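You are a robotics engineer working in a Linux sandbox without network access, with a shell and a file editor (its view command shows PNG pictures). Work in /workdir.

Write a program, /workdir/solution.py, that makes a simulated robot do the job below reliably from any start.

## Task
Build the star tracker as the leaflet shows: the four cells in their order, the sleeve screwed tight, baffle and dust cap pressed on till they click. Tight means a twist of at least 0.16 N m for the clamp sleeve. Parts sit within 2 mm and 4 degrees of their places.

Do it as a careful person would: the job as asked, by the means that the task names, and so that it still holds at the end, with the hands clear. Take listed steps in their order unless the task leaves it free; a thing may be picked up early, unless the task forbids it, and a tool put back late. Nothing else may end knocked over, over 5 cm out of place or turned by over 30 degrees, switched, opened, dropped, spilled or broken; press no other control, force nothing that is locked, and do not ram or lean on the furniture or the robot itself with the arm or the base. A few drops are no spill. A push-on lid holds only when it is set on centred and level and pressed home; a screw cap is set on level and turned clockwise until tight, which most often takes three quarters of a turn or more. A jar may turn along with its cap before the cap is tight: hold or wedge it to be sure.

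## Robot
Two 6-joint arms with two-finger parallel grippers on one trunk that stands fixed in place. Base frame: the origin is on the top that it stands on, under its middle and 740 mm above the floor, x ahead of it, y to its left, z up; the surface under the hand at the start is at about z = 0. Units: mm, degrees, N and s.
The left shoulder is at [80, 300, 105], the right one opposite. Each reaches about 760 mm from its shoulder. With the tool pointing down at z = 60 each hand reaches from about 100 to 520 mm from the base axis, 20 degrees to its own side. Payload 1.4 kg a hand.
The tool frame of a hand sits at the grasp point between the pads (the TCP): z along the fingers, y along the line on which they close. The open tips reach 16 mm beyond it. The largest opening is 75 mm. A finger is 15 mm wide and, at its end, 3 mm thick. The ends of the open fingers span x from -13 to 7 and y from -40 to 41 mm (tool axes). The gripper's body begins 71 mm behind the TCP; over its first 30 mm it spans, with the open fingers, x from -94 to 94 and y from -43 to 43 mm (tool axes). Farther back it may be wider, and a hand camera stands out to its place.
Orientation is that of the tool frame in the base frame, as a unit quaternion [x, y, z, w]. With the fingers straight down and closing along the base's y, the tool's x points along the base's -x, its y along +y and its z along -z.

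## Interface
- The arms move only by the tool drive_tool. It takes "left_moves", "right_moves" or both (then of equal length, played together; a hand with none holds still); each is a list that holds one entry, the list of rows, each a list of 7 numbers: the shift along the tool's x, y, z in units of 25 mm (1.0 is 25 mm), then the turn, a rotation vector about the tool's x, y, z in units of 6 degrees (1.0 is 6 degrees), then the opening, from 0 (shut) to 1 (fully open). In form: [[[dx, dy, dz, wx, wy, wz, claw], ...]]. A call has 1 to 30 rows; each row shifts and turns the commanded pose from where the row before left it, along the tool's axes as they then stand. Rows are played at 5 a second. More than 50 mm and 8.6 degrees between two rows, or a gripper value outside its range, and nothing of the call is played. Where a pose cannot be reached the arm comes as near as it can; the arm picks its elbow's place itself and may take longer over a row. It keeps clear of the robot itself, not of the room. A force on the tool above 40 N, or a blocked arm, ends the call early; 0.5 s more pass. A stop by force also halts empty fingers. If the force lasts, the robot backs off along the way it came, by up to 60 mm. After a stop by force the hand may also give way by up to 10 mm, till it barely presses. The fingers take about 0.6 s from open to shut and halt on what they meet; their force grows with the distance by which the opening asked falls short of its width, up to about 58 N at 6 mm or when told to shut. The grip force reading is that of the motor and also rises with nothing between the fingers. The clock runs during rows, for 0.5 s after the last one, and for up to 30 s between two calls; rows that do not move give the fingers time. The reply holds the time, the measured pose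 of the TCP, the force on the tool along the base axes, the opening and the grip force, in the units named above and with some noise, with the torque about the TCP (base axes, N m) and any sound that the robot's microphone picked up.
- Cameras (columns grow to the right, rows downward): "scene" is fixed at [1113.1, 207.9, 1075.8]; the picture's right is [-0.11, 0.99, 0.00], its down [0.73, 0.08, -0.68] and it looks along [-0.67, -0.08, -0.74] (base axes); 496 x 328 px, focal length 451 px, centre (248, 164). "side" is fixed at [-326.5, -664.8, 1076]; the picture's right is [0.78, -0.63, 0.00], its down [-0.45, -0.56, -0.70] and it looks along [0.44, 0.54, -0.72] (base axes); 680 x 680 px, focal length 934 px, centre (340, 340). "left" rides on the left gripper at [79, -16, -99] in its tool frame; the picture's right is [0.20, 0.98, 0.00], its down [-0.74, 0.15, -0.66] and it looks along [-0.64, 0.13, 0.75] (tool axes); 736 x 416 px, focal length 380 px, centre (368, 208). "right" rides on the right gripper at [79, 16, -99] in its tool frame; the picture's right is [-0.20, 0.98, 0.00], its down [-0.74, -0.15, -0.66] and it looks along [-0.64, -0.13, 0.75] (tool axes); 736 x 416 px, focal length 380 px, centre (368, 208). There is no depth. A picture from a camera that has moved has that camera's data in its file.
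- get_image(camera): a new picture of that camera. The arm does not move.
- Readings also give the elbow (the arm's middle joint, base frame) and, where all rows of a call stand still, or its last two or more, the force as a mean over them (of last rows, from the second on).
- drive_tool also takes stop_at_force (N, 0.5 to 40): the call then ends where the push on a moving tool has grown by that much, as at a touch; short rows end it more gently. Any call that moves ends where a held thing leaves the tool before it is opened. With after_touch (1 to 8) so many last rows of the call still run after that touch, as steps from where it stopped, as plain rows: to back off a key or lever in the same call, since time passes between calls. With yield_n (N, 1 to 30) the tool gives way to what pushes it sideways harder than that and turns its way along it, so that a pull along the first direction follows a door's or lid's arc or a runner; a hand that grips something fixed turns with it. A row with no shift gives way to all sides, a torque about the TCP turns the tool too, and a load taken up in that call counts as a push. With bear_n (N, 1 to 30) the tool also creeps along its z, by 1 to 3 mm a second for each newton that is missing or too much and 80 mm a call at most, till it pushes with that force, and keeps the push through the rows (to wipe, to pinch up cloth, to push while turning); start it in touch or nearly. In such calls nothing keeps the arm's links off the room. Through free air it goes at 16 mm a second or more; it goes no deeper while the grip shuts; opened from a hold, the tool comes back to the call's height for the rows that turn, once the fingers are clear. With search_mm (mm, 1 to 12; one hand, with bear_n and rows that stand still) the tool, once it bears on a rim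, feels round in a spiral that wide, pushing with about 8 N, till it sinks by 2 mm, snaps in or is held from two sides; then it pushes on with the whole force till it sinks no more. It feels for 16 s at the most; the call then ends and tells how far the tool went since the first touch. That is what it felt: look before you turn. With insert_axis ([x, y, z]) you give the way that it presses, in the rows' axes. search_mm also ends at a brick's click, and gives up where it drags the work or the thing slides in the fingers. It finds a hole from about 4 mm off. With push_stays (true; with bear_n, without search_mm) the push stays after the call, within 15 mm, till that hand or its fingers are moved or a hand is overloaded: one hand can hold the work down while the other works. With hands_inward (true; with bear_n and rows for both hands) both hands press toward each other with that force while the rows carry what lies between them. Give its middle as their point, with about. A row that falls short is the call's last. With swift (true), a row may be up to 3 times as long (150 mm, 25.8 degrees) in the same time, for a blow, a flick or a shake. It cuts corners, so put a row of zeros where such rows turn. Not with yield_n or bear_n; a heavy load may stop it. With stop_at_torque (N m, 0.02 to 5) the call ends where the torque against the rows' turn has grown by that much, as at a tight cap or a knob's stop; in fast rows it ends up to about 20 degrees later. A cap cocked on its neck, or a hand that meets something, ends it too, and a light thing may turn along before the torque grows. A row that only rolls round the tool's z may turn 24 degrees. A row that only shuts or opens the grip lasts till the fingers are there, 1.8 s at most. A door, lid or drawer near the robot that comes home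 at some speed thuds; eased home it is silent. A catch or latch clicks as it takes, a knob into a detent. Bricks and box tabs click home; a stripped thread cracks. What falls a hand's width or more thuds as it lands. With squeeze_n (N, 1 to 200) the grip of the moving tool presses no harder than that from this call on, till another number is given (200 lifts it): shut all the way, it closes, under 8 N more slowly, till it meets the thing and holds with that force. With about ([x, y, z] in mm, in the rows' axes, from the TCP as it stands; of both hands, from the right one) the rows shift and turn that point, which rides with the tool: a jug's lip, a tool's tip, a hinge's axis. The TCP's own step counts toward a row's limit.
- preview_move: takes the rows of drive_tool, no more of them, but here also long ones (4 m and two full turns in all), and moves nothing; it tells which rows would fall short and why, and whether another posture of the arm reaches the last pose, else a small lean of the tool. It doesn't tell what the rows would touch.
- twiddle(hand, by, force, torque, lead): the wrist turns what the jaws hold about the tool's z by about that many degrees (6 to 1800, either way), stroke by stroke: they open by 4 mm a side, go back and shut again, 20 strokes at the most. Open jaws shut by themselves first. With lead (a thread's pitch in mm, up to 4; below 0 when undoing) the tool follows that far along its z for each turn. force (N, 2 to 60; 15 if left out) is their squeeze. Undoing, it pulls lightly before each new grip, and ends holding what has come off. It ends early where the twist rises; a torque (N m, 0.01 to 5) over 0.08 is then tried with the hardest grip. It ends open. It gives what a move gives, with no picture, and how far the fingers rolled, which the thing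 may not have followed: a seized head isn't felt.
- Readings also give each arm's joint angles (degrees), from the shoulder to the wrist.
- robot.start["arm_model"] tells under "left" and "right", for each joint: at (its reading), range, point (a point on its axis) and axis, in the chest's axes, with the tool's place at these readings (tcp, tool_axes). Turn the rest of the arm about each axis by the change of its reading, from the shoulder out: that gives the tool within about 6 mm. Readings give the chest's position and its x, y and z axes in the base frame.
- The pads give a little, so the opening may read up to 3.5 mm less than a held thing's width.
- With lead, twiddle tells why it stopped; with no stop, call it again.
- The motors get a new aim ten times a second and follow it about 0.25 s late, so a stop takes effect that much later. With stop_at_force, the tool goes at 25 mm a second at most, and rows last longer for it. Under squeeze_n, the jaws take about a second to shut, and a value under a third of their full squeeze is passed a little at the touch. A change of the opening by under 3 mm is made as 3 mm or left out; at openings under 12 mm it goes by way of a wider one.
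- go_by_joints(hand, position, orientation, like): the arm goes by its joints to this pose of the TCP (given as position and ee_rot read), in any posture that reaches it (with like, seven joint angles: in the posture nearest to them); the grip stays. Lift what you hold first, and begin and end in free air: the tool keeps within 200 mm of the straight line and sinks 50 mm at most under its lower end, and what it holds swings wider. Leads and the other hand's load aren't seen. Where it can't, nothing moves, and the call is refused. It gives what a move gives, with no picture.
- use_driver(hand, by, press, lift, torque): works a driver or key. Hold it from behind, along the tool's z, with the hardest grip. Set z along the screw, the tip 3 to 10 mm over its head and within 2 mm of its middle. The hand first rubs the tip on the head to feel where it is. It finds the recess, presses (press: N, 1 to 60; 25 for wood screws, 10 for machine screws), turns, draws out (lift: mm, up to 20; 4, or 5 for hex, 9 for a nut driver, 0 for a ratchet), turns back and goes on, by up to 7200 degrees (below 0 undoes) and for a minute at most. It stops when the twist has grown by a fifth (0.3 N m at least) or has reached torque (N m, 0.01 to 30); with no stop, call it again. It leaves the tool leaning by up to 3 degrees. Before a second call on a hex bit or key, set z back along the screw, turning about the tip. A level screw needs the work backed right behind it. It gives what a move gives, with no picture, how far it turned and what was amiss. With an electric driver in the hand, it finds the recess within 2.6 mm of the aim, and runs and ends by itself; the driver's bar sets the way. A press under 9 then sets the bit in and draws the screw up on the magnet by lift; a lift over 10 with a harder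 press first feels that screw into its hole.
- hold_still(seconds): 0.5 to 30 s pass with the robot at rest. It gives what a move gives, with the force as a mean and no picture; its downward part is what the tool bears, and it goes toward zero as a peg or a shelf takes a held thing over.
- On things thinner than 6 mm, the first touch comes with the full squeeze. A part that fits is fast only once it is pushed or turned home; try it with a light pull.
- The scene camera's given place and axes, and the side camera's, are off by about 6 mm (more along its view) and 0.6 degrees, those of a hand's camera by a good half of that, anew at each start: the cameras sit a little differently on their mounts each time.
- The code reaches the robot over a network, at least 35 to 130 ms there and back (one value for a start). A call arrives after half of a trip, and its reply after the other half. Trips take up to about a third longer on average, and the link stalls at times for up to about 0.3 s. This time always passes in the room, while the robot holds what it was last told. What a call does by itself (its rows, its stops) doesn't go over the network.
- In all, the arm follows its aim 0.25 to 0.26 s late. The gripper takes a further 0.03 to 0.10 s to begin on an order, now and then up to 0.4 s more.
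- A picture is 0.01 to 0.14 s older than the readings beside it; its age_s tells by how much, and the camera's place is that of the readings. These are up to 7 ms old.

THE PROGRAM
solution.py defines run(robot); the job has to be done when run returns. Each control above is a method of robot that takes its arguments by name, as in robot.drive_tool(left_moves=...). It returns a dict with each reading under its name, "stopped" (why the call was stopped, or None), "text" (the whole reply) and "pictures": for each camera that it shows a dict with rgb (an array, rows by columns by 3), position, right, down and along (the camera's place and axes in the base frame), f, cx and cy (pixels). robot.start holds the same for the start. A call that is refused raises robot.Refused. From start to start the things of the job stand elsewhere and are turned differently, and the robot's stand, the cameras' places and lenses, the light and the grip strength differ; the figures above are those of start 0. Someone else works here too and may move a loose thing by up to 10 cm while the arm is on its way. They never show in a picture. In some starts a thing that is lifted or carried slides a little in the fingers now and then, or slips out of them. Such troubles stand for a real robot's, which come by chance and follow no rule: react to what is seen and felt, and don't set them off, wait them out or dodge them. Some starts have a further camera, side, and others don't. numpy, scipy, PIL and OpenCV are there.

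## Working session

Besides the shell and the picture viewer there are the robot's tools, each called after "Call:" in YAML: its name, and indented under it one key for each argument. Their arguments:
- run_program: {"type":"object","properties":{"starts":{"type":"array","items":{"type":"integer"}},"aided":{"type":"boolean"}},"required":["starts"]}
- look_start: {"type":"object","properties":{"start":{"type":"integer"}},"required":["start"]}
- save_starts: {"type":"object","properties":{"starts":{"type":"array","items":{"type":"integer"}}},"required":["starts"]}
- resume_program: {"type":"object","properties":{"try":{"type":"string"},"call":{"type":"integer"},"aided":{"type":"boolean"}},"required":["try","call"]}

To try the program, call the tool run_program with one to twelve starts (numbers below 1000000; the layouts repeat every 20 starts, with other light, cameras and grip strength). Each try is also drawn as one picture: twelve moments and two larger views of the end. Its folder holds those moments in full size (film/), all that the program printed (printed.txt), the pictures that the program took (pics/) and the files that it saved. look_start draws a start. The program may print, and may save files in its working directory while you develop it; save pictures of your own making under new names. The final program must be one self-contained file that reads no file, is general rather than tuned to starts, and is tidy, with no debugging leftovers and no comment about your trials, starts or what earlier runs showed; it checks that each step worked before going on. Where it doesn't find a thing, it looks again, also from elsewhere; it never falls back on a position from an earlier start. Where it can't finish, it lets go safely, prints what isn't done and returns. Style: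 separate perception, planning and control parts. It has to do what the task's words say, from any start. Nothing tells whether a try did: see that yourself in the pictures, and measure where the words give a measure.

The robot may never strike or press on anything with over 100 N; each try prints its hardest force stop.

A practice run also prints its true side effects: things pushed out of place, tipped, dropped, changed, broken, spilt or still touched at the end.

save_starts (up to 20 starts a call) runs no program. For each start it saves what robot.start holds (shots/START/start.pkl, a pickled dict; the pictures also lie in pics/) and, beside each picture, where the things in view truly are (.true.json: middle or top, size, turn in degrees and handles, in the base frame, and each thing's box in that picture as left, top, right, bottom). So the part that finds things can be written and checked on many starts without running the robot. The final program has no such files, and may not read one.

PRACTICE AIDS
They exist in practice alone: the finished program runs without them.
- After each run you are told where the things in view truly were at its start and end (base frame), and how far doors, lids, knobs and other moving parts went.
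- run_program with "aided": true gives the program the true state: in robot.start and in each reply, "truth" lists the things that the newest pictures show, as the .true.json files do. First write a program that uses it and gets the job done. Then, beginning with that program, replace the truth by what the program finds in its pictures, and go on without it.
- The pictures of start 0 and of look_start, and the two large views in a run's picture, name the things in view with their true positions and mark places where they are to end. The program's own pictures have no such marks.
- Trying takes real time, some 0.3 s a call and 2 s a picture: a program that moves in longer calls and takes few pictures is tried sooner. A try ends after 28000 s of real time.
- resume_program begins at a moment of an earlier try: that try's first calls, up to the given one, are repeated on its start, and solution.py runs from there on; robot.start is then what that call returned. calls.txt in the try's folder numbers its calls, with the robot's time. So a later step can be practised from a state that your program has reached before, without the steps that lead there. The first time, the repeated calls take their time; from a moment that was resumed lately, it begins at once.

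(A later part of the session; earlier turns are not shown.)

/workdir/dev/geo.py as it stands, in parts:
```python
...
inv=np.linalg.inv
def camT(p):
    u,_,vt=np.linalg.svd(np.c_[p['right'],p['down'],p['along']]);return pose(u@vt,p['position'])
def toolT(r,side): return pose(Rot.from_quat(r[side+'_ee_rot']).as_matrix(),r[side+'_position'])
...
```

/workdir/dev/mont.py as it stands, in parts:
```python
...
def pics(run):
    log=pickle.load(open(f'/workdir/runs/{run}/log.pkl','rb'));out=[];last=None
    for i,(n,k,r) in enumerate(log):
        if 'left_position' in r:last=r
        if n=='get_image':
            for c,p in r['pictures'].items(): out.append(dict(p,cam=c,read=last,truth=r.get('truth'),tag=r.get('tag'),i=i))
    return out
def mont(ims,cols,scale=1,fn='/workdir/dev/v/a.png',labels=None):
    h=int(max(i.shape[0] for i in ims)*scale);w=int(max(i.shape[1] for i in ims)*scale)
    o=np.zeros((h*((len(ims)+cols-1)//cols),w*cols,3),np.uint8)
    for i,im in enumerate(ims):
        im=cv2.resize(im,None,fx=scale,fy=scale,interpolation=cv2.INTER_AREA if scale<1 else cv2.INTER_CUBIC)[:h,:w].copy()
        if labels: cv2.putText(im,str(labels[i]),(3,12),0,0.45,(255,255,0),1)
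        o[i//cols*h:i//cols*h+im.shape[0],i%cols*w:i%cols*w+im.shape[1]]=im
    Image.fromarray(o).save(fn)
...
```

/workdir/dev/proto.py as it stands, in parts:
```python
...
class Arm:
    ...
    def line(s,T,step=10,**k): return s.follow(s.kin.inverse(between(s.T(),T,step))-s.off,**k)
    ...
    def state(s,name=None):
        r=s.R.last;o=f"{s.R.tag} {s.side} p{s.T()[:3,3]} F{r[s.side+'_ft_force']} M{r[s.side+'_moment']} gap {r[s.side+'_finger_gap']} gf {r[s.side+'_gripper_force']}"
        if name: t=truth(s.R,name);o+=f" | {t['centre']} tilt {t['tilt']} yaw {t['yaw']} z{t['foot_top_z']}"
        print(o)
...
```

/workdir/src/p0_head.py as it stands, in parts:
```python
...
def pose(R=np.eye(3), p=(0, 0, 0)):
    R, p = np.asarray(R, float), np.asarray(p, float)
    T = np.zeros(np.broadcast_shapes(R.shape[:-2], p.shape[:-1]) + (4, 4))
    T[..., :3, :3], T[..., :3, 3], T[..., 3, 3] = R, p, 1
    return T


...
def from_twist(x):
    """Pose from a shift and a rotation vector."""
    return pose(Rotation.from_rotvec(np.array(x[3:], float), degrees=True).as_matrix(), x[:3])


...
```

```bash
cd /workdir && cat dev/fit.py dev/ba.py dev/geo.py dev/plot.py; cat solution.py
```

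```text
import sys;sys.path.insert(0,'/workdir/dev')
from geo import *
from scipy.optimize import least_squares
from scipy.ndimage import map_coordinates
class Shape:
    def __init__(s,tubes=(),circles=(),walls=(),segs=(),boxes=()):
        s.tubes,s.circles,s.walls,s.segs,s.boxes=list(tubes),list(circles),list(walls),list(segs),list(boxes)
    def samples(s,eye,n=60):
        P=[];Tn=[];I=[];k=0
        for r,z in s.circles:
            t=np.linspace(0,2*np.pi,n,endpoint=False);P.append(np.c_[r*np.cos(t),r*np.sin(t),t*0+z]);Tn.append(np.c_[-np.sin(t),np.cos(t),t*0]);I.append(np.full(n,k));k+=1
        d=np.hypot(*eye[:2]);a=np.arctan2(eye[1],eye[0])
        for r,z0,z1,m in s.walls:
            for sg in(-1,1):
                b=a+sg*np.arccos(min(1,r/d));z=z0+(z1-z0)*(np.arange(m)+.5)/m
                P.append(np.c_[z*0+r*np.cos(b),z*0+r*np.sin(b),z]);Tn.append(np.tile([0,0,-sg*1.],(m,1)));I.append(np.full(m,k))
            k+=1
        for a,b,m in s.segs:
            a=np.array(a,float);b=np.array(b,float);u=(np.arange(m)+1)/(m+1);P.append(a+u[:,None]*(b-a));Tn.append(np.tile((b-a)/np.linalg.norm(b-a),(m,1)));I.append(np.full(m,k));k+=1
        return np.vstack(P),np.vstack(Tn),np.concatenate(I)
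    def hides(s,eye,P,eps=0.25):
        D=P-eye;L=np.linalg.norm(D,axis=1);D=D/L[:,None];hid=np.zeros(len(P),bool);D=np.where(np.abs(D)<1e-9,1e-9,D)
        a=D[:,0]**2+D[:,1]**2;b=D[:,:2]@eye[:2]
        def cyl(r):
            q=b*b-a*(eye[:2]@eye[:2]-r*r);w=np.sqrt(np.maximum(q,0));return (-b-w)/a,(-b+w)/a
        for ri,ro,z0,z1 in s.tubes:
            ta,tb=(z0+eps-eye[2])/D[:,2],(z1-eps-eye[2])/D[:,2];o0,o1=cyl(ro-eps)
            t0=np.maximum(np.maximum(np.minimum(ta,tb),o0),0);t1=np.minimum(np.minimum(np.maximum(ta,tb),o1),L)
            h=t1>t0
            if ri>0: i0,i1=cyl(ri+eps);h&=(t0<i0)|(t1>i1)
            hid|=h
        for lo,hi in s.boxes:
            ta,tb=(np.array(lo)+eps-eye)/D,(np.array(hi)-eps-eye)/D
            hid|=np.minimum(np.maximum(ta,tb).min(1),L)>np.maximum(np.minimum(ta,tb).max(1),0)
        return hid
def prep(p):
    if 'g' not in p: p['g']=cv2.GaussianBlur(np.sqrt(p['rgb'].astype(np.float32)/255),(0,0),0.6)
    return p['g']
def search(p,uv,tn,W,thr=0.012):
    g=prep(p);nn=np.c_[tn[:,1],-tn[:,0]];s=np.arange(-W-1,W+1.01,0.5)
    pr=0
    for o in(-2,-1,0,1,2):
        X=(uv[:,None]+s[None,:,None]*nn[:,None]+o*tn[:,None]).astype(np.float32);pr=pr+cv2.remap(g,X[...,0],X[...,1],cv2.INTER_LINEAR,borderMode=cv2.BORDER_REPLICATE)/5
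    G=np.sqrt(((pr[:,2:]-pr[:,:-2])**2).mean(-1));s=s[1:-1]
    pk=(G[:,1:-1]>=G[:,:-2])&(G[:,1:-1]>G[:,2:])&(G[:,1:-1]>thr)
    sc=pk*np.sqrt(G[:,1:-1])*np.exp(-.5*(s[1:-1]/(W*.6))**2);j=sc.argmax(1)+1;i=np.arange(len(uv));ok=sc.max(1)>0
    a,b,c=G[i,j-1],G[i,j],G[i,j+1];off=s[j]+0.5*np.clip(0.5*(a-c)/np.minimum(a-2*b+c,-1e-9),-1,1)
    return off,ok,b,nn
def fmask(side):
    m=np.zeros((416,736),np.uint8)
    for poly in ([(255,138),(272,138),(268,190),(222,416),(60,416),(28,352),(60,310),(215,200)],[(466,176),(484,176),(510,215),(610,335),(650,416),(360,416),(370,392),(438,392),(448,225)]):
        cv2.fillPoly(m,[np.array(poly,np.int32)],1)
    m=cv2.dilate(m,np.ones((17,17),np.uint8))
    return m if side=='left' else m[:,::-1]
def visible(p,C,objs,k,mask=None,n=60):
    sh,T=objs[k];P,Tn,I=sh.samples(ap(inv(T),C[:3,3]),n);Pw=ap(T,P);hid=np.zeros(len(P),bool)
    for s2,T2 in objs: Ti=inv(T2);hid|=s2.hides(ap(Ti,C[:3,3]),ap(Ti,Pw))
    uv=proj(p,C,Pw);tn=proj(p,C,ap(T,P+0.1*Tn))-uv;tn/=np.linalg.norm(tn,axis=1)[:,None]+1e-12
    h,w=p['rgb'].shape[:2];ok=~hid&(uv[:,0]>4)&(uv[:,1]>4)&(uv[:,0]<w-5)&(uv[:,1]<h-5)&((Pw-C[:3,3])@C[:3,2]>20)
    if mask is not None: ok&=mask[np.clip(uv[:,1].astype(int),0,h-1),np.clip(uv[:,0].astype(int),0,w-1)]==0
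    return ok,uv,tn,I
def draw(p,C,objs,mask=None,z=1,n=120):
    im=cv2.resize(gam(p['rgb']),None,fx=z,fy=z,interpolation=cv2.INTER_CUBIC)
    for k in range(len(objs)):
        ok,uv,tn,I=visible(p,C,objs,k,mask,n)
        for u in uv[ok]: 
            x,y=((u+.5)*z-.5).round().astype(int);im[y,x]=(255,255,0) if z<3 else (0,255,0)
    return im
def delta(x): return pose(rotv(np.radians(x[3:6])),x[:3])
def ortho(p,C,z,c,half,res,yaw=0):
    u=np.arange(-half,half,res);X,Y=np.meshgrid(u,-u);P=np.stack([X,Y,X*0],-1)@Rz(yaw).T+[c[0],c[1],z];uv=proj(p,C,P).astype(np.float32)
    return cv2.remap(gam(p['rgb']),uv[...,0],uv[...,1],cv2.INTER_CUBIC)
import sys;sys.path.insert(0,'/workdir/dev')
from fit import *
def rect(x0,x1,y0,y1,z,m): c=[(x0,y0,z),(x1,y0,z),(x1,y1,z),(x0,y1,z)];return [(c[i],c[(i+1)%4],m) for i in range(4)]
def dot(x,y,z,r,n=8): c=[(x+r*np.cos(t),y+r*np.sin(t),z) for t in np.arange(n+1)*2*np.pi/n];return [(c[i],c[i+1],1) for i in range(n)]
G0=dict(px=60,py=70,pz=6,hz=48,hh=35,ch=2,sx=30,sr=2,mR=23,mz=60,mr=15,mc=1,fz=54,se=7,l0=-57,l1=-45,ly=50,cR=22.5,cs=5,cr=15,cc=1,bR=29,bz=56,br=26,bs=8,kR=29,kz=11,kr=14,kt=23,f=380.3,cx=368,cy=208)
def jig(g,fine=True):
    px,py,pz,hz,h,ch=g['px'],g['py'],g['pz'],g['hz'],g['hh'],g['ch']
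    segs=rect(-px,px,-py,py,pz,16)+rect(-px,px,-py,py,0,16)+rect(-h,h,-h,h,hz-ch,12)+rect(-g['se'],g['se'],-g['se'],g['se'],g['fz'],5)+rect(g['l0'],g['l1'],-g['ly'],g['ly'],pz,8)
    cs=[(g['mR'],g['mz']),(g['mR'],hz),(g['mr'],g['mz']-g['mc'])]
    if fine:
        segs+=rect(-h+ch,h-ch,-h+ch,h-ch,hz,12)
        for a in(-1,1):
            for b in(-1,1): segs+=dot(a*g['sx'],b*g['sx'],hz,g['sr'])
        cs+=[(g['mr']+g['mc'],g['mz'])]
    return Shape([(g['mr']+g['mc'],g['mR'],hz,g['mz']),(g['mr'],g['mR'],hz,g['mz']-g['mc'])],cs,[(g['mR'],hz,g['mz'],4)],segs,[((-px,-py,-1),(px,py,pz)),((-h,-h,0),(h,h,hz-ch)),((-h+ch,-h+ch,0),(h-ch,h-ch,hz)),((-13,-50,0),(13,50,20))])
def cell(g,h): return Shape([(g['cr']+g['cc'],g['cR'],g['cs'],h)],[(g['cR'],h),(g['cR'],g['cs'])],[(g['cR'],g['cs'],h,4)])
def shapes(g): return {'jig':jig(g),'filter cell':cell(g,17),'thick lens cell':cell(g,25),'thin lens cell':cell(g,20),'aperture cell':cell(g,16),
  'light baffle':Shape([(g['br'],g['bR'],g['bs'],g['bz'])],[(g['bR'],g['bz']),(g['br'],g['bz']-1)],[(g['bR'],g['bs']+4,g['bz'],8)]),
  'dust cap':Shape([(0,g['kR'],g['kz']-3,g['kz']),(0,g['kr'],g['kz'],g['kt'])],[(g['kR'],g['kz']),(g['kr'],g['kt'])])}
def match(p,C,objs,W,thr=0.02):
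    D=[];m=fmask(p['cam'])
    for k,(sh,T) in enumerate(objs):
        ok,uv,tn,I=visible(p,C,objs,k,m)
        if ok.sum()<5:continue
        off,g,s,nn=search(p,uv[ok],tn[ok],W,thr);D.append((k,np.where(ok)[0][g],(uv[ok]+off[:,None]*nn)[g],nn[g],I[ok][g]))
    return D
def campose(p,C,objs,Ws,C0=None):
    C0=C if C0 is None else C0
    for W in Ws:
        D=match(p,C,objs,W)
        if not D:return C,0,9
        Pw=np.vstack([ap(objs[k][1],objs[k][0].samples(ap(inv(objs[k][1]),C[:3,3]))[0][i]) for k,i,*_ in D]);U=np.vstack([d[2] for d in D]);N=np.vstack([d[3] for d in D])
        r=least_squares(lambda x:np.r_[((proj(p,C@delta(x),Pw)-U)*N).sum(1),x[:3]/3,x[3:]],np.zeros(6),loss='cauchy',f_scale=W/4);C=C@delta(r.x)
    return C,len(U),np.median(np.abs(r.fun))
def sensor(p,C,c):
    im=cv2.GaussianBlur(p['rgb'],(0,0),1.5).astype(float);m=((im[...,2]>1.8*im[...,0])&(im[...,2]>1.7*im[...,1])&(im[...,2]>20)).astype(np.uint8)
    n,l,st,ce=cv2.connectedComponentsWithStats(m);u=proj(p,C,c);cand=[ce[i] for i in range(1,n) if st[i,4]>60 and np.linalg.norm(ce[i]-u)<60]
    return min(cand,key=lambda a:np.linalg.norm(a-u)) if cand else None
if __name__=='__main__':
    P=pics('004_start8');g=dict(G0);S=shapes(g);names=list(S)
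    pos={t['name']:np.array(t['centre'][:2]+[0.]) for t in P[0]['truth']};pos['jig']=np.array([281,19,-1.]);pos0={k:v.copy() for k,v in pos.items()}
    TT=lambda v:pose(Rz(v[2]),[v[0],v[1],0])
    objs=[(S[n],TT(pos[n])) for n in names];V=[]
    for i,p in enumerate(P):
        C=camT(p);u=sensor(p,C,np.array([281,19,54.]))
        if u is None:continue
        x=least_squares(lambda x:np.r_[proj(p,C@delta(x),np.array([281,19,54.]))-u,x[:3]/8,x[3:]/2],np.zeros(6)).x;C=C@delta(x)
        C,n,e=campose(p,C,objs,(16,12,10,8,6,5,4,3));print(i,n,round(e,2),end='; ');V.append([i,C])
    keys=[k for k in g if k not in('cx','cy','cR','cr','cc')]
    for W in(4,3,3,2,2,1.5,1.5):
        S=shapes(g);objs=[(S[n],TT(pos[n])) for n in names];M=[match(dict(P[i],f=g['f']),C,objs,W) for i,C in V]
        def res(x,only=None):
            gg=dict(g);gg.update(zip(keys,x[:len(keys)]));S=shapes(gg);o=len(keys);ps=x[o:o+3*len(names)].reshape(-1,3);o+=3*len(names);out=[]
            for j,((i,C),D) in enumerate(zip(V,M)):
                C=C@delta(x[o+6*j:o+6*j+6]);p=dict(f=gg['f'],cx=gg['cx'],cy=gg['cy'])
                for k,idx,U,N,I in D:
                    T=TT(ps[k]);out.append(((proj(p,C,ap(T,S[names[k]].samples(ap(inv(T),C[:3,3]))[0][idx]))-U)*N).sum(1))
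            return np.r_[np.concatenate(out),((ps[1:]-[pos0[n] for n in names[1:]])*5).ravel(),(x[:len(keys)]-[G0[k] for k in keys])*.3]
        x=np.r_[[g[k] for k in keys],np.ravel([pos[n] for n in names]),np.zeros(6*len(V))];ng=len(keys)+3*len(names)
        rows=np.concatenate([np.full(sum(len(d[1]) for d in D),j) for j,D in enumerate(M)])
        r0=res(x);Jm=np.zeros((len(r0),len(x)))
        for a in range(ng): d=np.zeros(len(x));d[a]=1e-3;Jm[:,a]=(res(x+d)-r0)/1e-3
        for a in range(6): d=np.zeros(len(x));d[ng+a::6]=1e-3;Jm[np.arange(len(rows)),ng+6*rows+a]=((res(x+d)-r0)/1e-3)[:len(rows)]
        dx=np.zeros(len(x))
        for it in range(8):
            w=1/(1+((r0+Jm@dx)/(W/4))**2);w[len(rows):]=1;dx=-np.linalg.solve(Jm.T@(Jm*w[:,None])+1e-3*np.eye(len(x)),Jm.T@(w*r0))
        x=x+dx;g.update(zip(keys,x[:len(keys)]));pos.update(zip(names,x[len(keys):ng].reshape(-1,3)))
        for j,v in enumerate(V): v[1]=v[1]@delta(x[ng+6*j:ng+6*j+6])
        print(W,np.median(np.abs(res(x*np.r_[np.ones(ng),np.zeros(6*len(V))]))),{k:round(float(v),2) for k,v in g.items()} if W<2 else '',pos['jig'])
    pickle.dump((g,pos,V),open('/workdir/dev/ba8.pkl','wb'))
    S=shapes(g);objs=[(S[n],TT(pos[n])) for n in names];Cs=dict(V)
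    mont([draw(dict(P[i],f=g['f']),Cs[i],objs,fmask(P[i]['cam']),2)[:600,300:1150] for i in(7,10,14,25,27,31)],2)
    for i,C in V:
        p=P[i];Tr=toolT(p['read'],p['cam']);X=inv(Tr)@camT(p);Tt=C@inv(X);E=inv(Tr)@Tt
        print(i,p['tag'],'tool axes',E[:3,3].round(1),np.degrees(Rot.from_matrix(E[:3,:3]).as_rotvec()).round(2),'world',(Tt[:3,3]-Tr[:3,3]).round(1))
import sys;sys.path.insert(0,'/workdir/dev')
from kin import *
from mont import *
from lib import Rz,Ry,Rx,tool
import cv2
inv=np.linalg.inv
def camT(p):
    u,_,vt=np.linalg.svd(np.c_[p['right'],p['down'],p['along']]);return pose(u@vt,p['position'])
def toolT(r,side): return pose(Rot.from_quat(r[side+'_ee_rot']).as_matrix(),r[side+'_position'])
def ap(T,P): return P@T[:3,:3].T+T[:3,3]
def proj(p,C,P):
    q=(P-C[:3,3])@C[:3,:3];z=np.maximum(q[...,2:],1);return q[...,:2]/z*p['f']+[p['cx']-.5,p['cy']-.5]
def back(p,C,uv,z):
    uv=np.array(uv,float);d=np.concatenate([(uv-[p['cx']-.5,p['cy']-.5])/p['f'],np.ones(uv.shape[:-1]+(1,))],-1)@C[:3,:3].T
    return C[:3,3]+d*((z-C[2,3])/d[...,2:])
def circ(r,z,n=72):
    t=np.linspace(0,2*np.pi,n,endpoint=False);return np.c_[r*np.cos(t),r*np.sin(t),t*0+z]
def gam(im): return (255*(im/255.)**0.6).astype(np.uint8)
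def blobs(im):
    h=cv2.cvtColor(cv2.GaussianBlur(im,(0,0),1),cv2.COLOR_RGB2HSV);H,S,V=h[...,0],h[...,1],h[...,2];out=[]
    for n,m in dict(red=(H<6)|(H>168),green=(H>55)&(H<88),blue=(H>100)&(H<120)).items():
        m=(m&(S>150)&(V>35)).astype(np.uint8)
        cs,_=cv2.findContours(m,cv2.RETR_EXTERNAL,cv2.CHAIN_APPROX_NONE)
        for c in cs:
            x,y,w,hh=cv2.boundingRect(c)
            if cv2.contourArea(c)>300 and x>1 and y>1 and x+w<735 and y+hh<415:
                M=cv2.moments(cv2.convexHull(c));out.append((n,np.array([M['m10'],M['m01']])/M['m00'],M['m00']))
    return out
import numpy as np,cv2
def panel(series,xr,yr,title='',w=320,h=230):
    im=np.full((h,w,3),255,np.uint8);X=lambda x:int((x-xr[0])/(xr[1]-xr[0])*w);Y=lambda y:int(h-(y-yr[0])/(yr[1]-yr[0])*h)
    st=lambda r:10**np.floor(np.log10((r[1]-r[0])/2))
    for x in np.arange(np.ceil(xr[0]/st(xr)),xr[1]/st(xr))*st(xr): cv2.line(im,(X(x),0),(X(x),h),(120,)*3 if abs(x)<1e-9 else (225,)*3)
    for y in np.arange(np.ceil(yr[0]/st(yr)),yr[1]/st(yr))*st(yr): cv2.line(im,(0,Y(y)),(w,Y(y)),(120,)*3 if abs(y)<1e-9 else (225,)*3)
    for (xs,ys),c in zip(series,[(220,0,0),(0,150,0),(0,0,220),(200,150,0),(0,170,170),(170,0,170)]*5):
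        for x,y in zip(xs,ys): cv2.circle(im,(X(x),Y(y)),1,c,-1)
    cv2.putText(im,title,(3,12),0,.4,(0,0,0));cv2.rectangle(im,(0,0),(w-1,h-1),(0,0,0));return im
import sys;sys.path.insert(0,'/workdir/dev')
from proto import *
def run(robot):
    sys.stdout=open('out.txt','w',buffering=1)
    R=Log(robot)
    try:
        arms=[Arm(R,'left'),Arm(R,'right')]
        def P(A,az,r,z,hd,tilt):
            s=1 if A.side=='left' else -1;return tool_pose(A.kin.foot+turn(2,s*az)@[r,0,z],s*hd,tilt)
        for A in arms: A.off*=0;A.joint(P(A,0,210,160,0,10));A.joint(P(A,35,200,160,35,8))
        for A in arms:
            for i,v in enumerate([(40,200,155,-55,3),(15,180,155,15,6),(-30,180,155,-30,6),(-70,180,155,-70,6),(-40,270,190,-60,22)]):
                r=A.joint(P(A,*v));A.pic(f'{A.side} {i}')
                if 'reach' in r['text']:print(A.side,i,extra(r))
            A.joint(P(A,35,200,160,35,8))
            if A.side=='left':
                A.joint(P(A,35,200,100,35,-15));A.pic('gap1');A.grip(.5);A.pic('gap.5');A.grip(0);A.pic('gap0');A.grip(1);A.joint(P(A,35,200,160,35,8))
    finally: R.save()
```

View /workdir/start0/pics/000_scene.png

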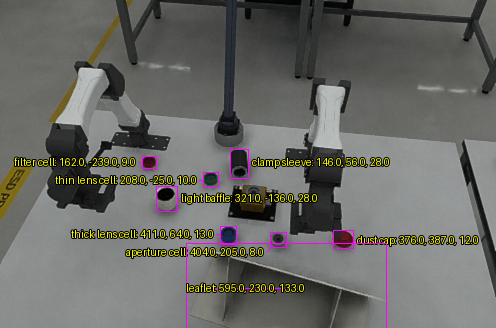

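```bash
cd /workdir && python3 dev/mont.py 021_start33 "[0,1,2,3,4,5,6,7]" 2 1
```

```text
(no output)
```

View /workdir/dev/v/a.png

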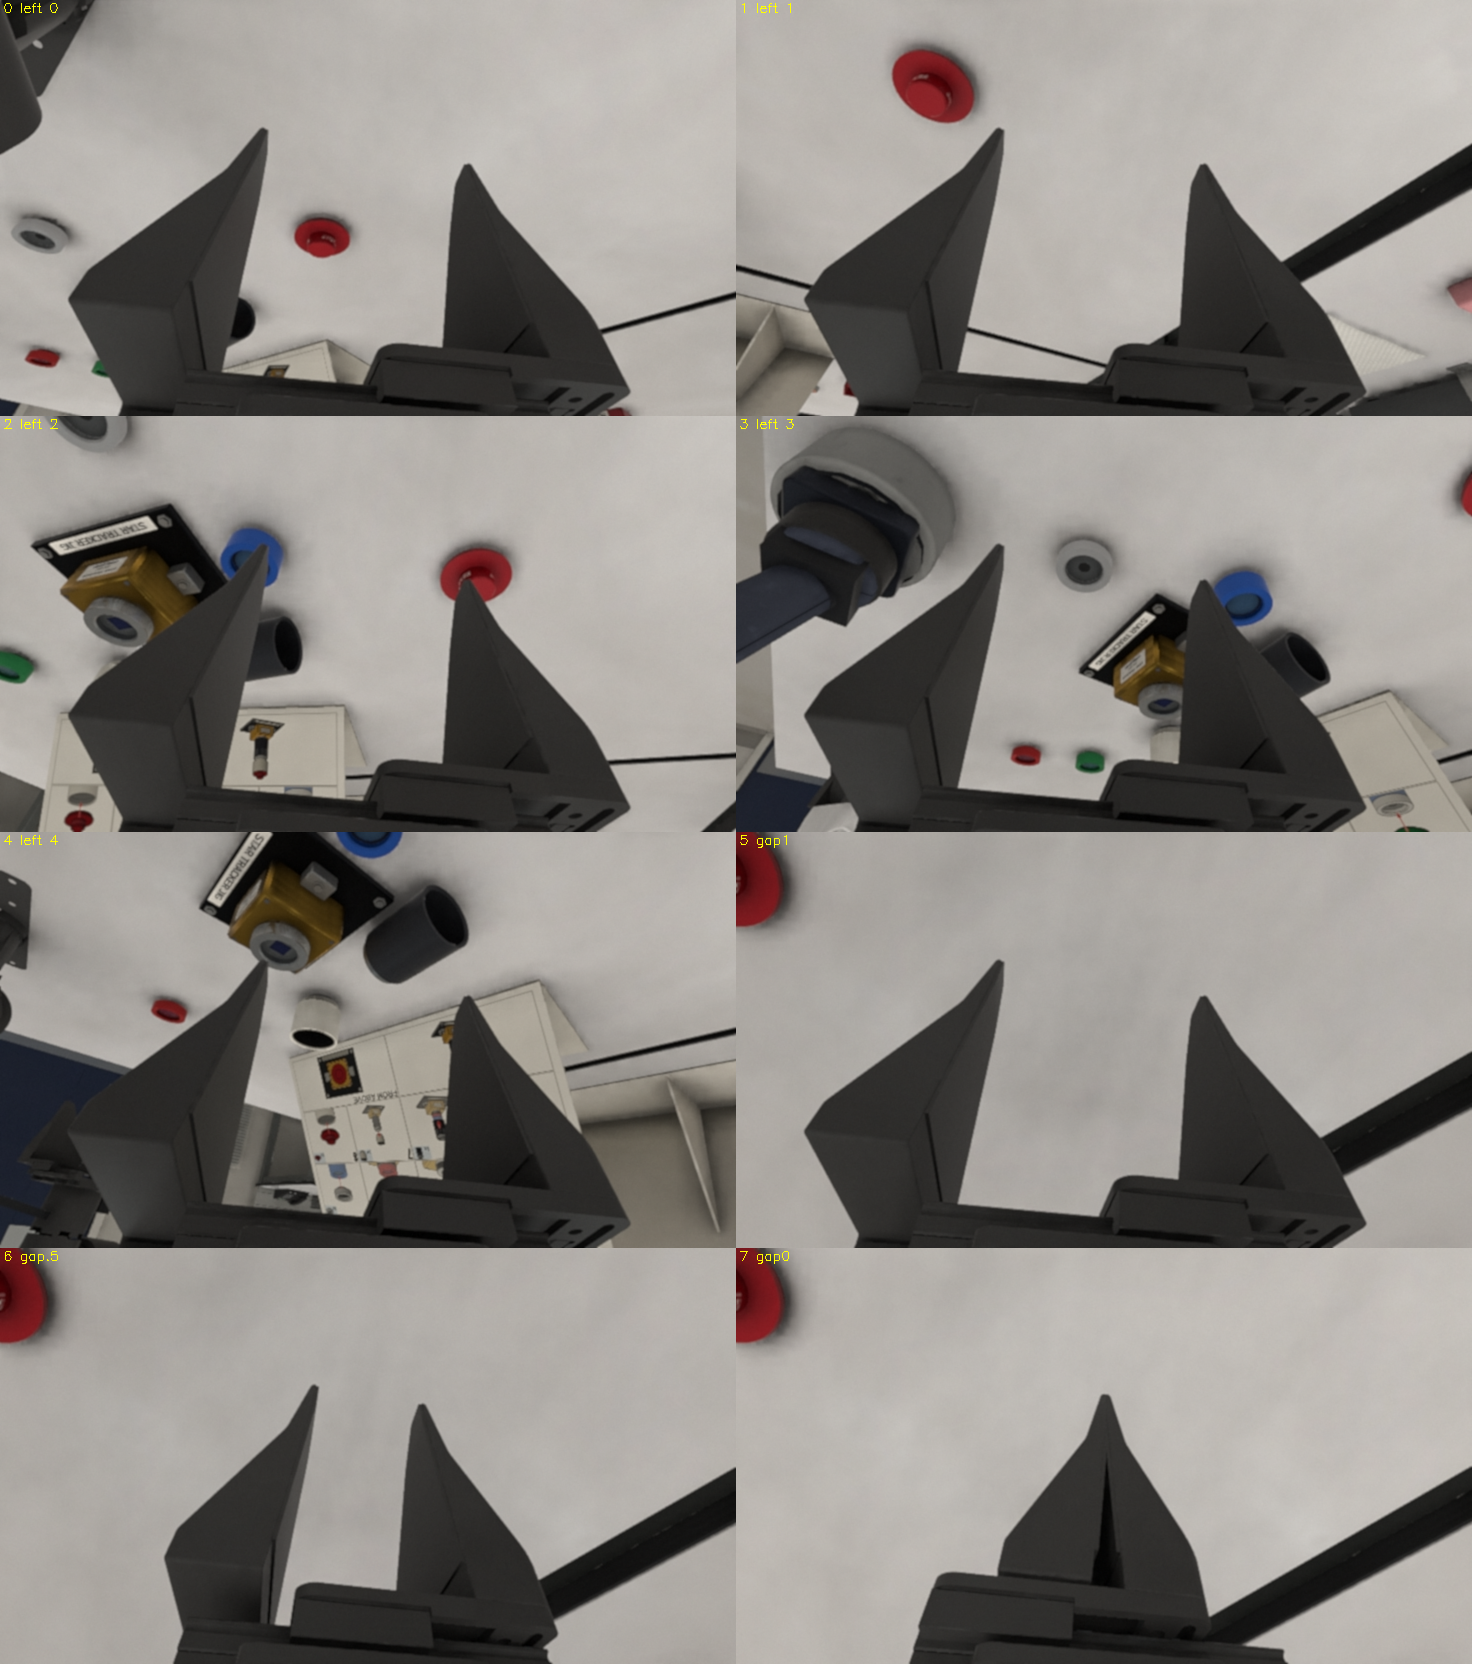

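```bash
cd /workdir && cat > dev/t20.py <<'E'
import sys;sys.path.insert(0,'/workdir/dev')
from geo import *
P=pics('021_start33')
def br(im): return np.clip((im.astype(float)-25)*4,0,255).astype(np.uint8)
ims=[]
for i in (5,6,7,9):
    im=cv2.resize(br(P[i]['rgb'])[110:416,40:700],None,fx=1.4,fy=1.4,interpolation=cv2.INTER_CUBIC)
    for x in range(50,700,50): cv2.line(im,(int((x-40+.5)*1.4),0),(int((x-40+.5)*1.4),6),(255,0,0));cv2.putText(im,str(x),(int((x-40)*1.4)-10,18),0,.4,(255,0,0))
    for y in range(150,416,50): cv2.line(im,(0,int((y-110+.5)*1.4)),(6,int((y-110+.5)*1.4)),(255,0,0));cv2.putText(im,str(y),(8,int((y-110)*1.4)+4),0,.4,(255,0,0))
    ims.append(im);print(P[i]['cam'],P[i]['read'][P[i]['cam']+'_finger_gap'],P[i]['f'],P[i]['cx'],P[i]['cy'])
mont(ims,2)
for s in range(30,40):
    P=pics(f'021_start{s}');print(s,[(p['f'],p['cx'],p['cy']) for p in (P[0],P[9])],[ (inv(toolT(p['read'],p['cam']))@camT(p))[:3,3].round(1) for p in (P[0],P[9])])
E
python3 dev/t20.py
```

```text
left 75.2 380.3 368.0 208.0
left 38.0 380.3 368.0 208.0
left 0.0 380.3 368.0 208.0
right 75.2 380.3 368.0 208.0
30 [(380.3, 368.0, 208.0), (380.3, 368.0, 208.0)] [array([ 79.2, -16.3, -99.4]), array([ 78.4,  16.6, -99. ])]
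31 [(380.3, 368.0, 208.0), (380.3, 368.0, 208.0)] [array([ 79.4, -16.7, -99.5]), array([ 79.5,  17.1, -99.5])]
32 [(380.3, 368.0, 208.0), (380.3, 368.0, 208.0)] [array([ 78.8, -16.1, -99.1]), array([ 78.3,  16.2, -99.1])]
33 [(380.3, 368.0, 208.0), (380.3, 368.0, 208.0)] [array([ 79.3, -16.2, -99.3]), array([ 79.2,  17. , -99.3])]
34 [(380.3, 368.0, 208.0), (380.3, 368.0, 208.0)] [array([ 78.7, -16.3, -99.6]), array([ 78.9,  15.6, -99.1])]
35 [(380.3, 368.0, 208.0), (380.3, 368.0, 208.0)] [array([ 78.4, -15.9, -99.5]), array([ 78.2,  15.8, -99.4])]
36 [(380.3, 368.0, 208.0), (380.3, 368.0, 208.0)] [array([ 78.9, -16.8, -99.7]), array([ 79.7,  16.5, -99.5])]
37 [(380.3, 368.0, 208.0), (380.3, 368.0, 208.0)] [array([ 78.6, -16.5, -99.1]), array([ 79. ,  15.4, -99.5])]
38 [(380.3, 368.0, 208.0), (380.3, 368.0, 208.0)] [array([ 79.1, -16. , -99.4]), array([ 78.2,  16.6, -99.3])]
39 [(380.3, 368.0, 208.0), (380.3, 368.0, 208.0)] [array([ 78.7, -16.3, -99.2]), array([ 78.6,  15.6, -99.3])]
```

View /workdir/dev/v/a.png

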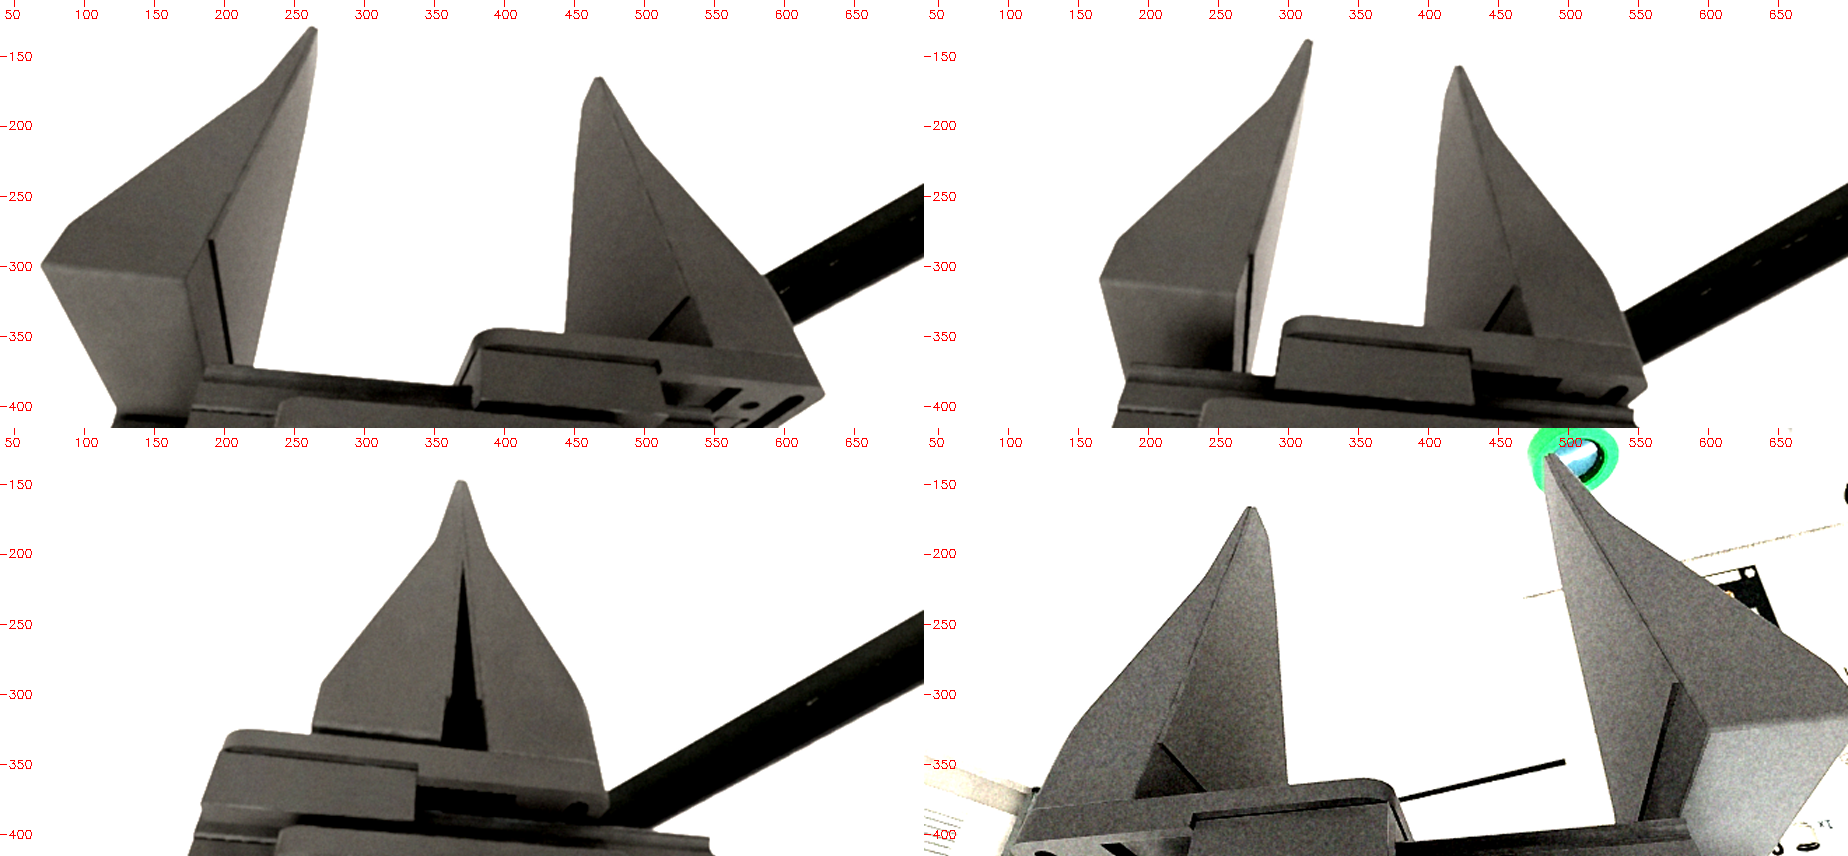

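```bash
cd /workdir && cat > dev/fingers.py <<'E'
import sys,pickle;sys.path[:0]=['/workdir/dev','/workdir/src']
from p0_head import *
from mont import pics,mont
from scipy.optimize import least_squares
np.set_printoptions(suppress=True,linewidth=170,precision=2)
u,_,vt=np.linalg.svd(np.array([[.2032,-.7388,-.6425],[.9791,.1541,.1324],[.0012,-.656,.7547]]))
M0=pose(u@vt,(79.0,-16.3,-99.35));F=380.3;C0=np.array([367.5,207.5])
def pr(M,P): q=(P-M[:3,3])@M[:3,:3];return q[...,:2]/q[...,2:]*F+C0
def mv(x): return M0@from_twist(x)
def tri(s,obs):
    r=least_squares(lambda X:np.concatenate([pr(M0,X+[0,s*g/2,0])-np.array(u) for g,u in obs]),np.zeros(3));return r.x,np.abs(r.fun).max()
def Z(x,y,panel): return ((x-924*(panel%2))/1.4+40-.15,(y-428*(panel//2))/1.4+110-.15)
G=(75,38,0)
pts={'At':(-1,[(310,28),(1306,40),(457,481)]),'Ak':(-1,[(265,80),(1272,95),(436,540)]),'A3':(-1,[(68,225),(1117,240),(322,683)]),'A4':(-1,[(42,264),(1100,279),(313,727)]),
'Ai':(-1,[(317,29),(1313,41),(462,481)]),'Bi':(1,[(596,78),(1455,66),(462,481)]),'Bt':(1,[(603,78),(1463,67),(467,482)]),'Bk':(1,[(643,145),(1497,135),(488,546)]),'B3':(1,[(762,275),(1603,266),(578,684)]),'B5':(1,[(825,394),(1647,385),(609,806)]),
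'Bf':(1,[(583,105),(1445,95)]),'Af':(-1,[(316,60),(1311,72)]),'C1':(1,[(495,329),(1305,317),(240,730)]),'C2':(1,[(475,340),(1286,325),(226,738)]),'Bp':(1,[(690,296),(1518,286),(484,700)]),'Ap':(-1,[(212,240),(1251,254),(447,696)])}
if __name__=='__main__':
  for k,(s,o) in pts.items(): print(k,*tri(s,[(g,Z(*u,i)) for i,(g,u) in enumerate(zip(G,o))]))
E
python3 dev/fingers.py
```

```text
At [ 6.02 -1.95 19.19] 0.8863602365822771
Ak [ 5.59 -6.57 -5.11] 1.7049694184510429
A3 [  6.13 -23.7  -47.84] 1.96947348901503
A4 [  5.73 -23.6  -54.85] 2.2674554541453062
Ai [ 5.28 -0.39 20.6 ] 0.6607808764044023
Bi [ 5.05 -0.24 21.18] 0.39338980193082307
Bt [ 6.4   0.99 19.24] 0.9028569474079973
Bk [ 6.23  5.74 -6.43] 2.3249680328162867
B3 [  4.5   21.96 -39.3 ] 2.6300571403462527
B5 [  3.7   23.11 -61.35] 2.352885972416175
Bf [-5.56  0.14 22.35] 0.20575529774265533
Af [-2.69  0.14 18.11] 0.04235175031502081
C1 [  6.66 -32.79 -57.59] 3.6913070719352845
C2 [  3.16 -35.15 -57.35] 2.8460572783811244
Bp [  5.76   3.33 -46.79] 1.3550126460045817
Ap [  5.49  -3.36 -46.91] 2.056964180765817
```

```bash
cd /workdir && cat > dev/fingers2.py <<'E'
from fingers import *
# x, d (outward), z
V=dict(ti=(6,0,16),to=(6,2,16),k=(6,6.5,-9),v3=(6,23.5,-48),v4=(6,23.5,-58),vb=(-30,23.5,-58),v5=(6,23.5,-64),tf=(-6,0,16),fin=(-50,1,-35),c1=(6,-28,-59),c2=(6,0,-59),b1=(-6,-28,-71),b2=(-6,0,-71))
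# side, a, b, u0,u1, n ; inside is on the right of a->b in the picture (sign)
S=[(-1,'k','to',.1,.9,8),(-1,'v3','k',.1,.9,12),(-1,'v4','v3',.15,.85,3),(-1,'vb','v4',.4,.95,8),(-1,'tf','fin',.08,.8,14),
   (1,'to','k',.1,.9,8),(1,'k','v3',.1,.8,12),(1,'v4','v5',.1,.9,3),(1,'fin','tf',.35,.95,14),(1,'tf','ti',.15,.85,3),(1,'c1','c2',.05,.35,5),(0,'b1','b2',.1,.7,8),(1,'ti','to',.5,.5,1),(-1,'to','ti',.5,.5,1)]
def samp(V,gap):
    P=[];T=[];I=[]
    for i,(s,a,b,u0,u1,n) in enumerate(S):
        f=lambda v:np.array(v,float)*[1,s or 1,1]+[0,s*gap/2,0];a,b=f(V[a]),f(V[b]);u=np.linspace(u0,u1,n)[:,None];P.append(a+u*(b-a));T.append(np.tile((b-a)/norm(b-a),(n,1)));I+=[i]*n
    return np.vstack(P),np.vstack(T),np.array(I)
def geo(M,V,gap):
    P,T,I=samp(V,gap);uv=pr(M,P);t=pr(M,P+.1*T)-uv;t/=norm(t,axis=1)[:,None];return uv,np.c_[t[:,1],-t[:,0]],I
def look(g,X): return cv2.remap(g,X[...,0].astype(np.float32),X[...,1].astype(np.float32),cv2.INTER_LINEAR,borderMode=cv2.BORDER_REPLICATE)
def match(g,M,V,gap,W):
    uv,n,I=geo(M,V,gap);s=np.arange(-W-1,W+1.01,.5);p=look(g,uv[:,None]+s[None,:,None]*n[:,None]);G=p[:,2:]-p[:,:-2];s=s[1:-1]
    j=G[:,1:-1].argmax(1)+1;i=np.arange(len(uv));a,b,c=G[i,j-1],G[i,j],G[i,j+1];off=s[j]+.5*np.clip(.5*(a-c)/np.minimum(a-2*b+c,-1e-9),-1,1)
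    ok=(b>.05)&(uv[:,1]<412)&(b>=a)&(b>=c);return np.where(ok)[0],(uv+off[:,None]*n)[ok],n[ok]
D=[]
def add(key,rgb,side,gap):
    g=cv2.GaussianBlur(np.sqrt(rgb.mean(2).astype(np.float32)/255),(0,0),.7);D.append((key,g if side=='left' else g[:,::-1].copy(),gap))
for run,ss in(('020',range(20,30)),('021',range(30,40))):
    for s in ss:
        P=pics(f'{run}_start{s}')
        for side in('left','right'):
            add((s,side),np.max([p['rgb'] for p in P if p['cam']==side and 'gap' not in p['tag']][:2],0),side,75)
        for p in P:
            if p['tag']=='gap.5':add((s,'left'),p['rgb'],'left',p['read']['left_finger_gap'])
keys=sorted({d[0] for d in D});X={k:np.zeros(6) for k in keys}
grid=np.stack(np.meshgrid(*[np.arange(-7.5,8,1.5)]*3),-1).reshape(-1,3)
for k,g,gap in D:
    if gap<70:continue
    P,_,_=samp(V,gap);_,n,_=geo(M0,V,gap);uv=pr(M0,P[None]-(grid@M0[:3,:3].T)[:,None]);X[k][:3]=grid[np.clip(look(g,uv+6*n)-look(g,uv-6*n),-.2,.2).mean(1).argmax()]
names=list(V);V0=dict(V)
for W in(14,10,8,6,4,3,2):
    Ms=[match(g,mv(X[k]),V,gap,W) for k,g,gap in D]
    def res(v,x):
        VV=dict(zip(names,v.reshape(-1,3)));return np.concatenate([((pr(mv(x[keys.index(k)]),samp(VV,gap)[0][i])-U)*n).sum(1) for (k,g,gap),(i,U,n) in zip(D,Ms)])
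    v=np.ravel([V[n] for n in names]).astype(float);x=np.array([X[k] for k in keys]);own=np.concatenate([np.full(len(m[0]),keys.index(d[0])) for d,m in zip(D,Ms)])
    r=res(v,x);J=np.zeros((len(r),len(v)+x.size))
    for a in range(len(v)): d=v.copy();d[a]+=1e-3;J[:,a]=(res(d,x)-r)/1e-3
    for a in range(6): d=x.copy();d[:,a]+=1e-3;J[np.arange(len(r)),len(v)+6*own+a]=(res(v,d)-r)/1e-3
    pw=np.r_[np.full(len(v),1/3.),np.tile([1/2.5]*3+[1/.35]*3,len(keys))]**2*.5;dev=np.r_[v-np.ravel([V0[n] for n in names]),x.ravel()];dx=np.zeros(J.shape[1])
    for it in range(8): w=1/(1+((r+J@dx)/(W/4))**2);dx=-np.linalg.solve(J.T@(J*w[:,None])+np.diag(pw),J.T@(w*r)+pw*dev)
    V=dict(zip(names,(v+dx[:len(v)]).reshape(-1,3)));x=x+dx[len(v):].reshape(-1,6);X=dict(zip(keys,x));r=res(v+dx[:len(v)],x);print(W,len(r)/len(D),np.median(np.abs(r)))
print({k:v.round(2).tolist() for k,v in V.items()});print(x.mean(0),x.std(0));print('left',x[::2].mean(0),'right',x[1::2].mean(0))
I=np.concatenate([samp(V,75)[2][m[0]] for m in Ms]);print([(i,int((I==i).sum()),round(float(np.median(r[I==i])),2),round(float(np.median(np.abs(r[I==i]))),2)) for i in range(len(S)) if (I==i).any()])
pickle.dump((V,X),open('/workdir/dev/fingers.pkl','wb'))
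ims=[]
for k,g,gap in [D[i] for i in(0,5,21,22)]:
    im=cv2.cvtColor((g*300).clip(0,255).astype(np.uint8),cv2.COLOR_GRAY2RGB)
    for u in geo(mv(X[k]),V,gap)[0]: cv2.circle(im,tuple(u.round().astype(int)),1,(255,0,0),-1)
    ims.append(im[100:])
mont(ims,2)
E
cd dev && time python3 fingers2.py
```

```text
14 87.76 0.20987672943727298
10 91.1 0.16375778850775258
8 91.7 0.15679956500005093
6 91.68 0.14598572436540536
4 91.52 0.13180836640491472
3 91.32 0.12119811868583699
2 90.56 0.10885094787529567
{'ti': [5.89, 0.37, 16.3], 'to': [5.84, 2.8, 15.24], 'k': [6.05, 7.41, -11.73], 'v3': [6.28, 25.04, -54.36], 'v4': [3.44, 25.72, -60.98], 'vb': [-29.75, 23.93, -62.42], 'v5': [5.49, 23.53, -64.35], 'tf': [-5.61, -0.54, 14.04], 'fin': [-50.82, 2.13, -34.18], 'c1': [5.58, -27.99, -63.13], 'c2': [4.99, -0.0, -62.92], 'b1': [-2.71, -27.95, -69.43], 'b2': [-3.02, 0.04, -69.33]}
[ 0.51 -0.16  0.39 -0.    0.03  0.07] [1.97 1.73 3.78 0.23 0.15 0.15]
left [ 0.71 -0.19  0.43  0.01  0.05  0.09] right [ 0.31 -0.13  0.36 -0.01  0.02  0.05]
[(0, 400, -0.0, 0.06), (1, 589, 0.02, 0.07), (2, 113, -0.74, 0.74), (3, 387, -0.0, 0.14), (4, 690, 0.0, 0.31), (5, 391, 0.01, 0.08), (6, 590, -0.02, 0.06), (7, 114, 0.06, 0.16), (8, 684, 0.0, 0.27), (9, 150, 0.01, 0.12), (10, 164, 0.01, 0.08), (11, 156, -0.0, 0.07), (12, 50, -0.05, 0.13), (13, 50, 0.01, 0.13)]
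real	0m6.057s
user	0m7.289s
sys	0m0.171s
```

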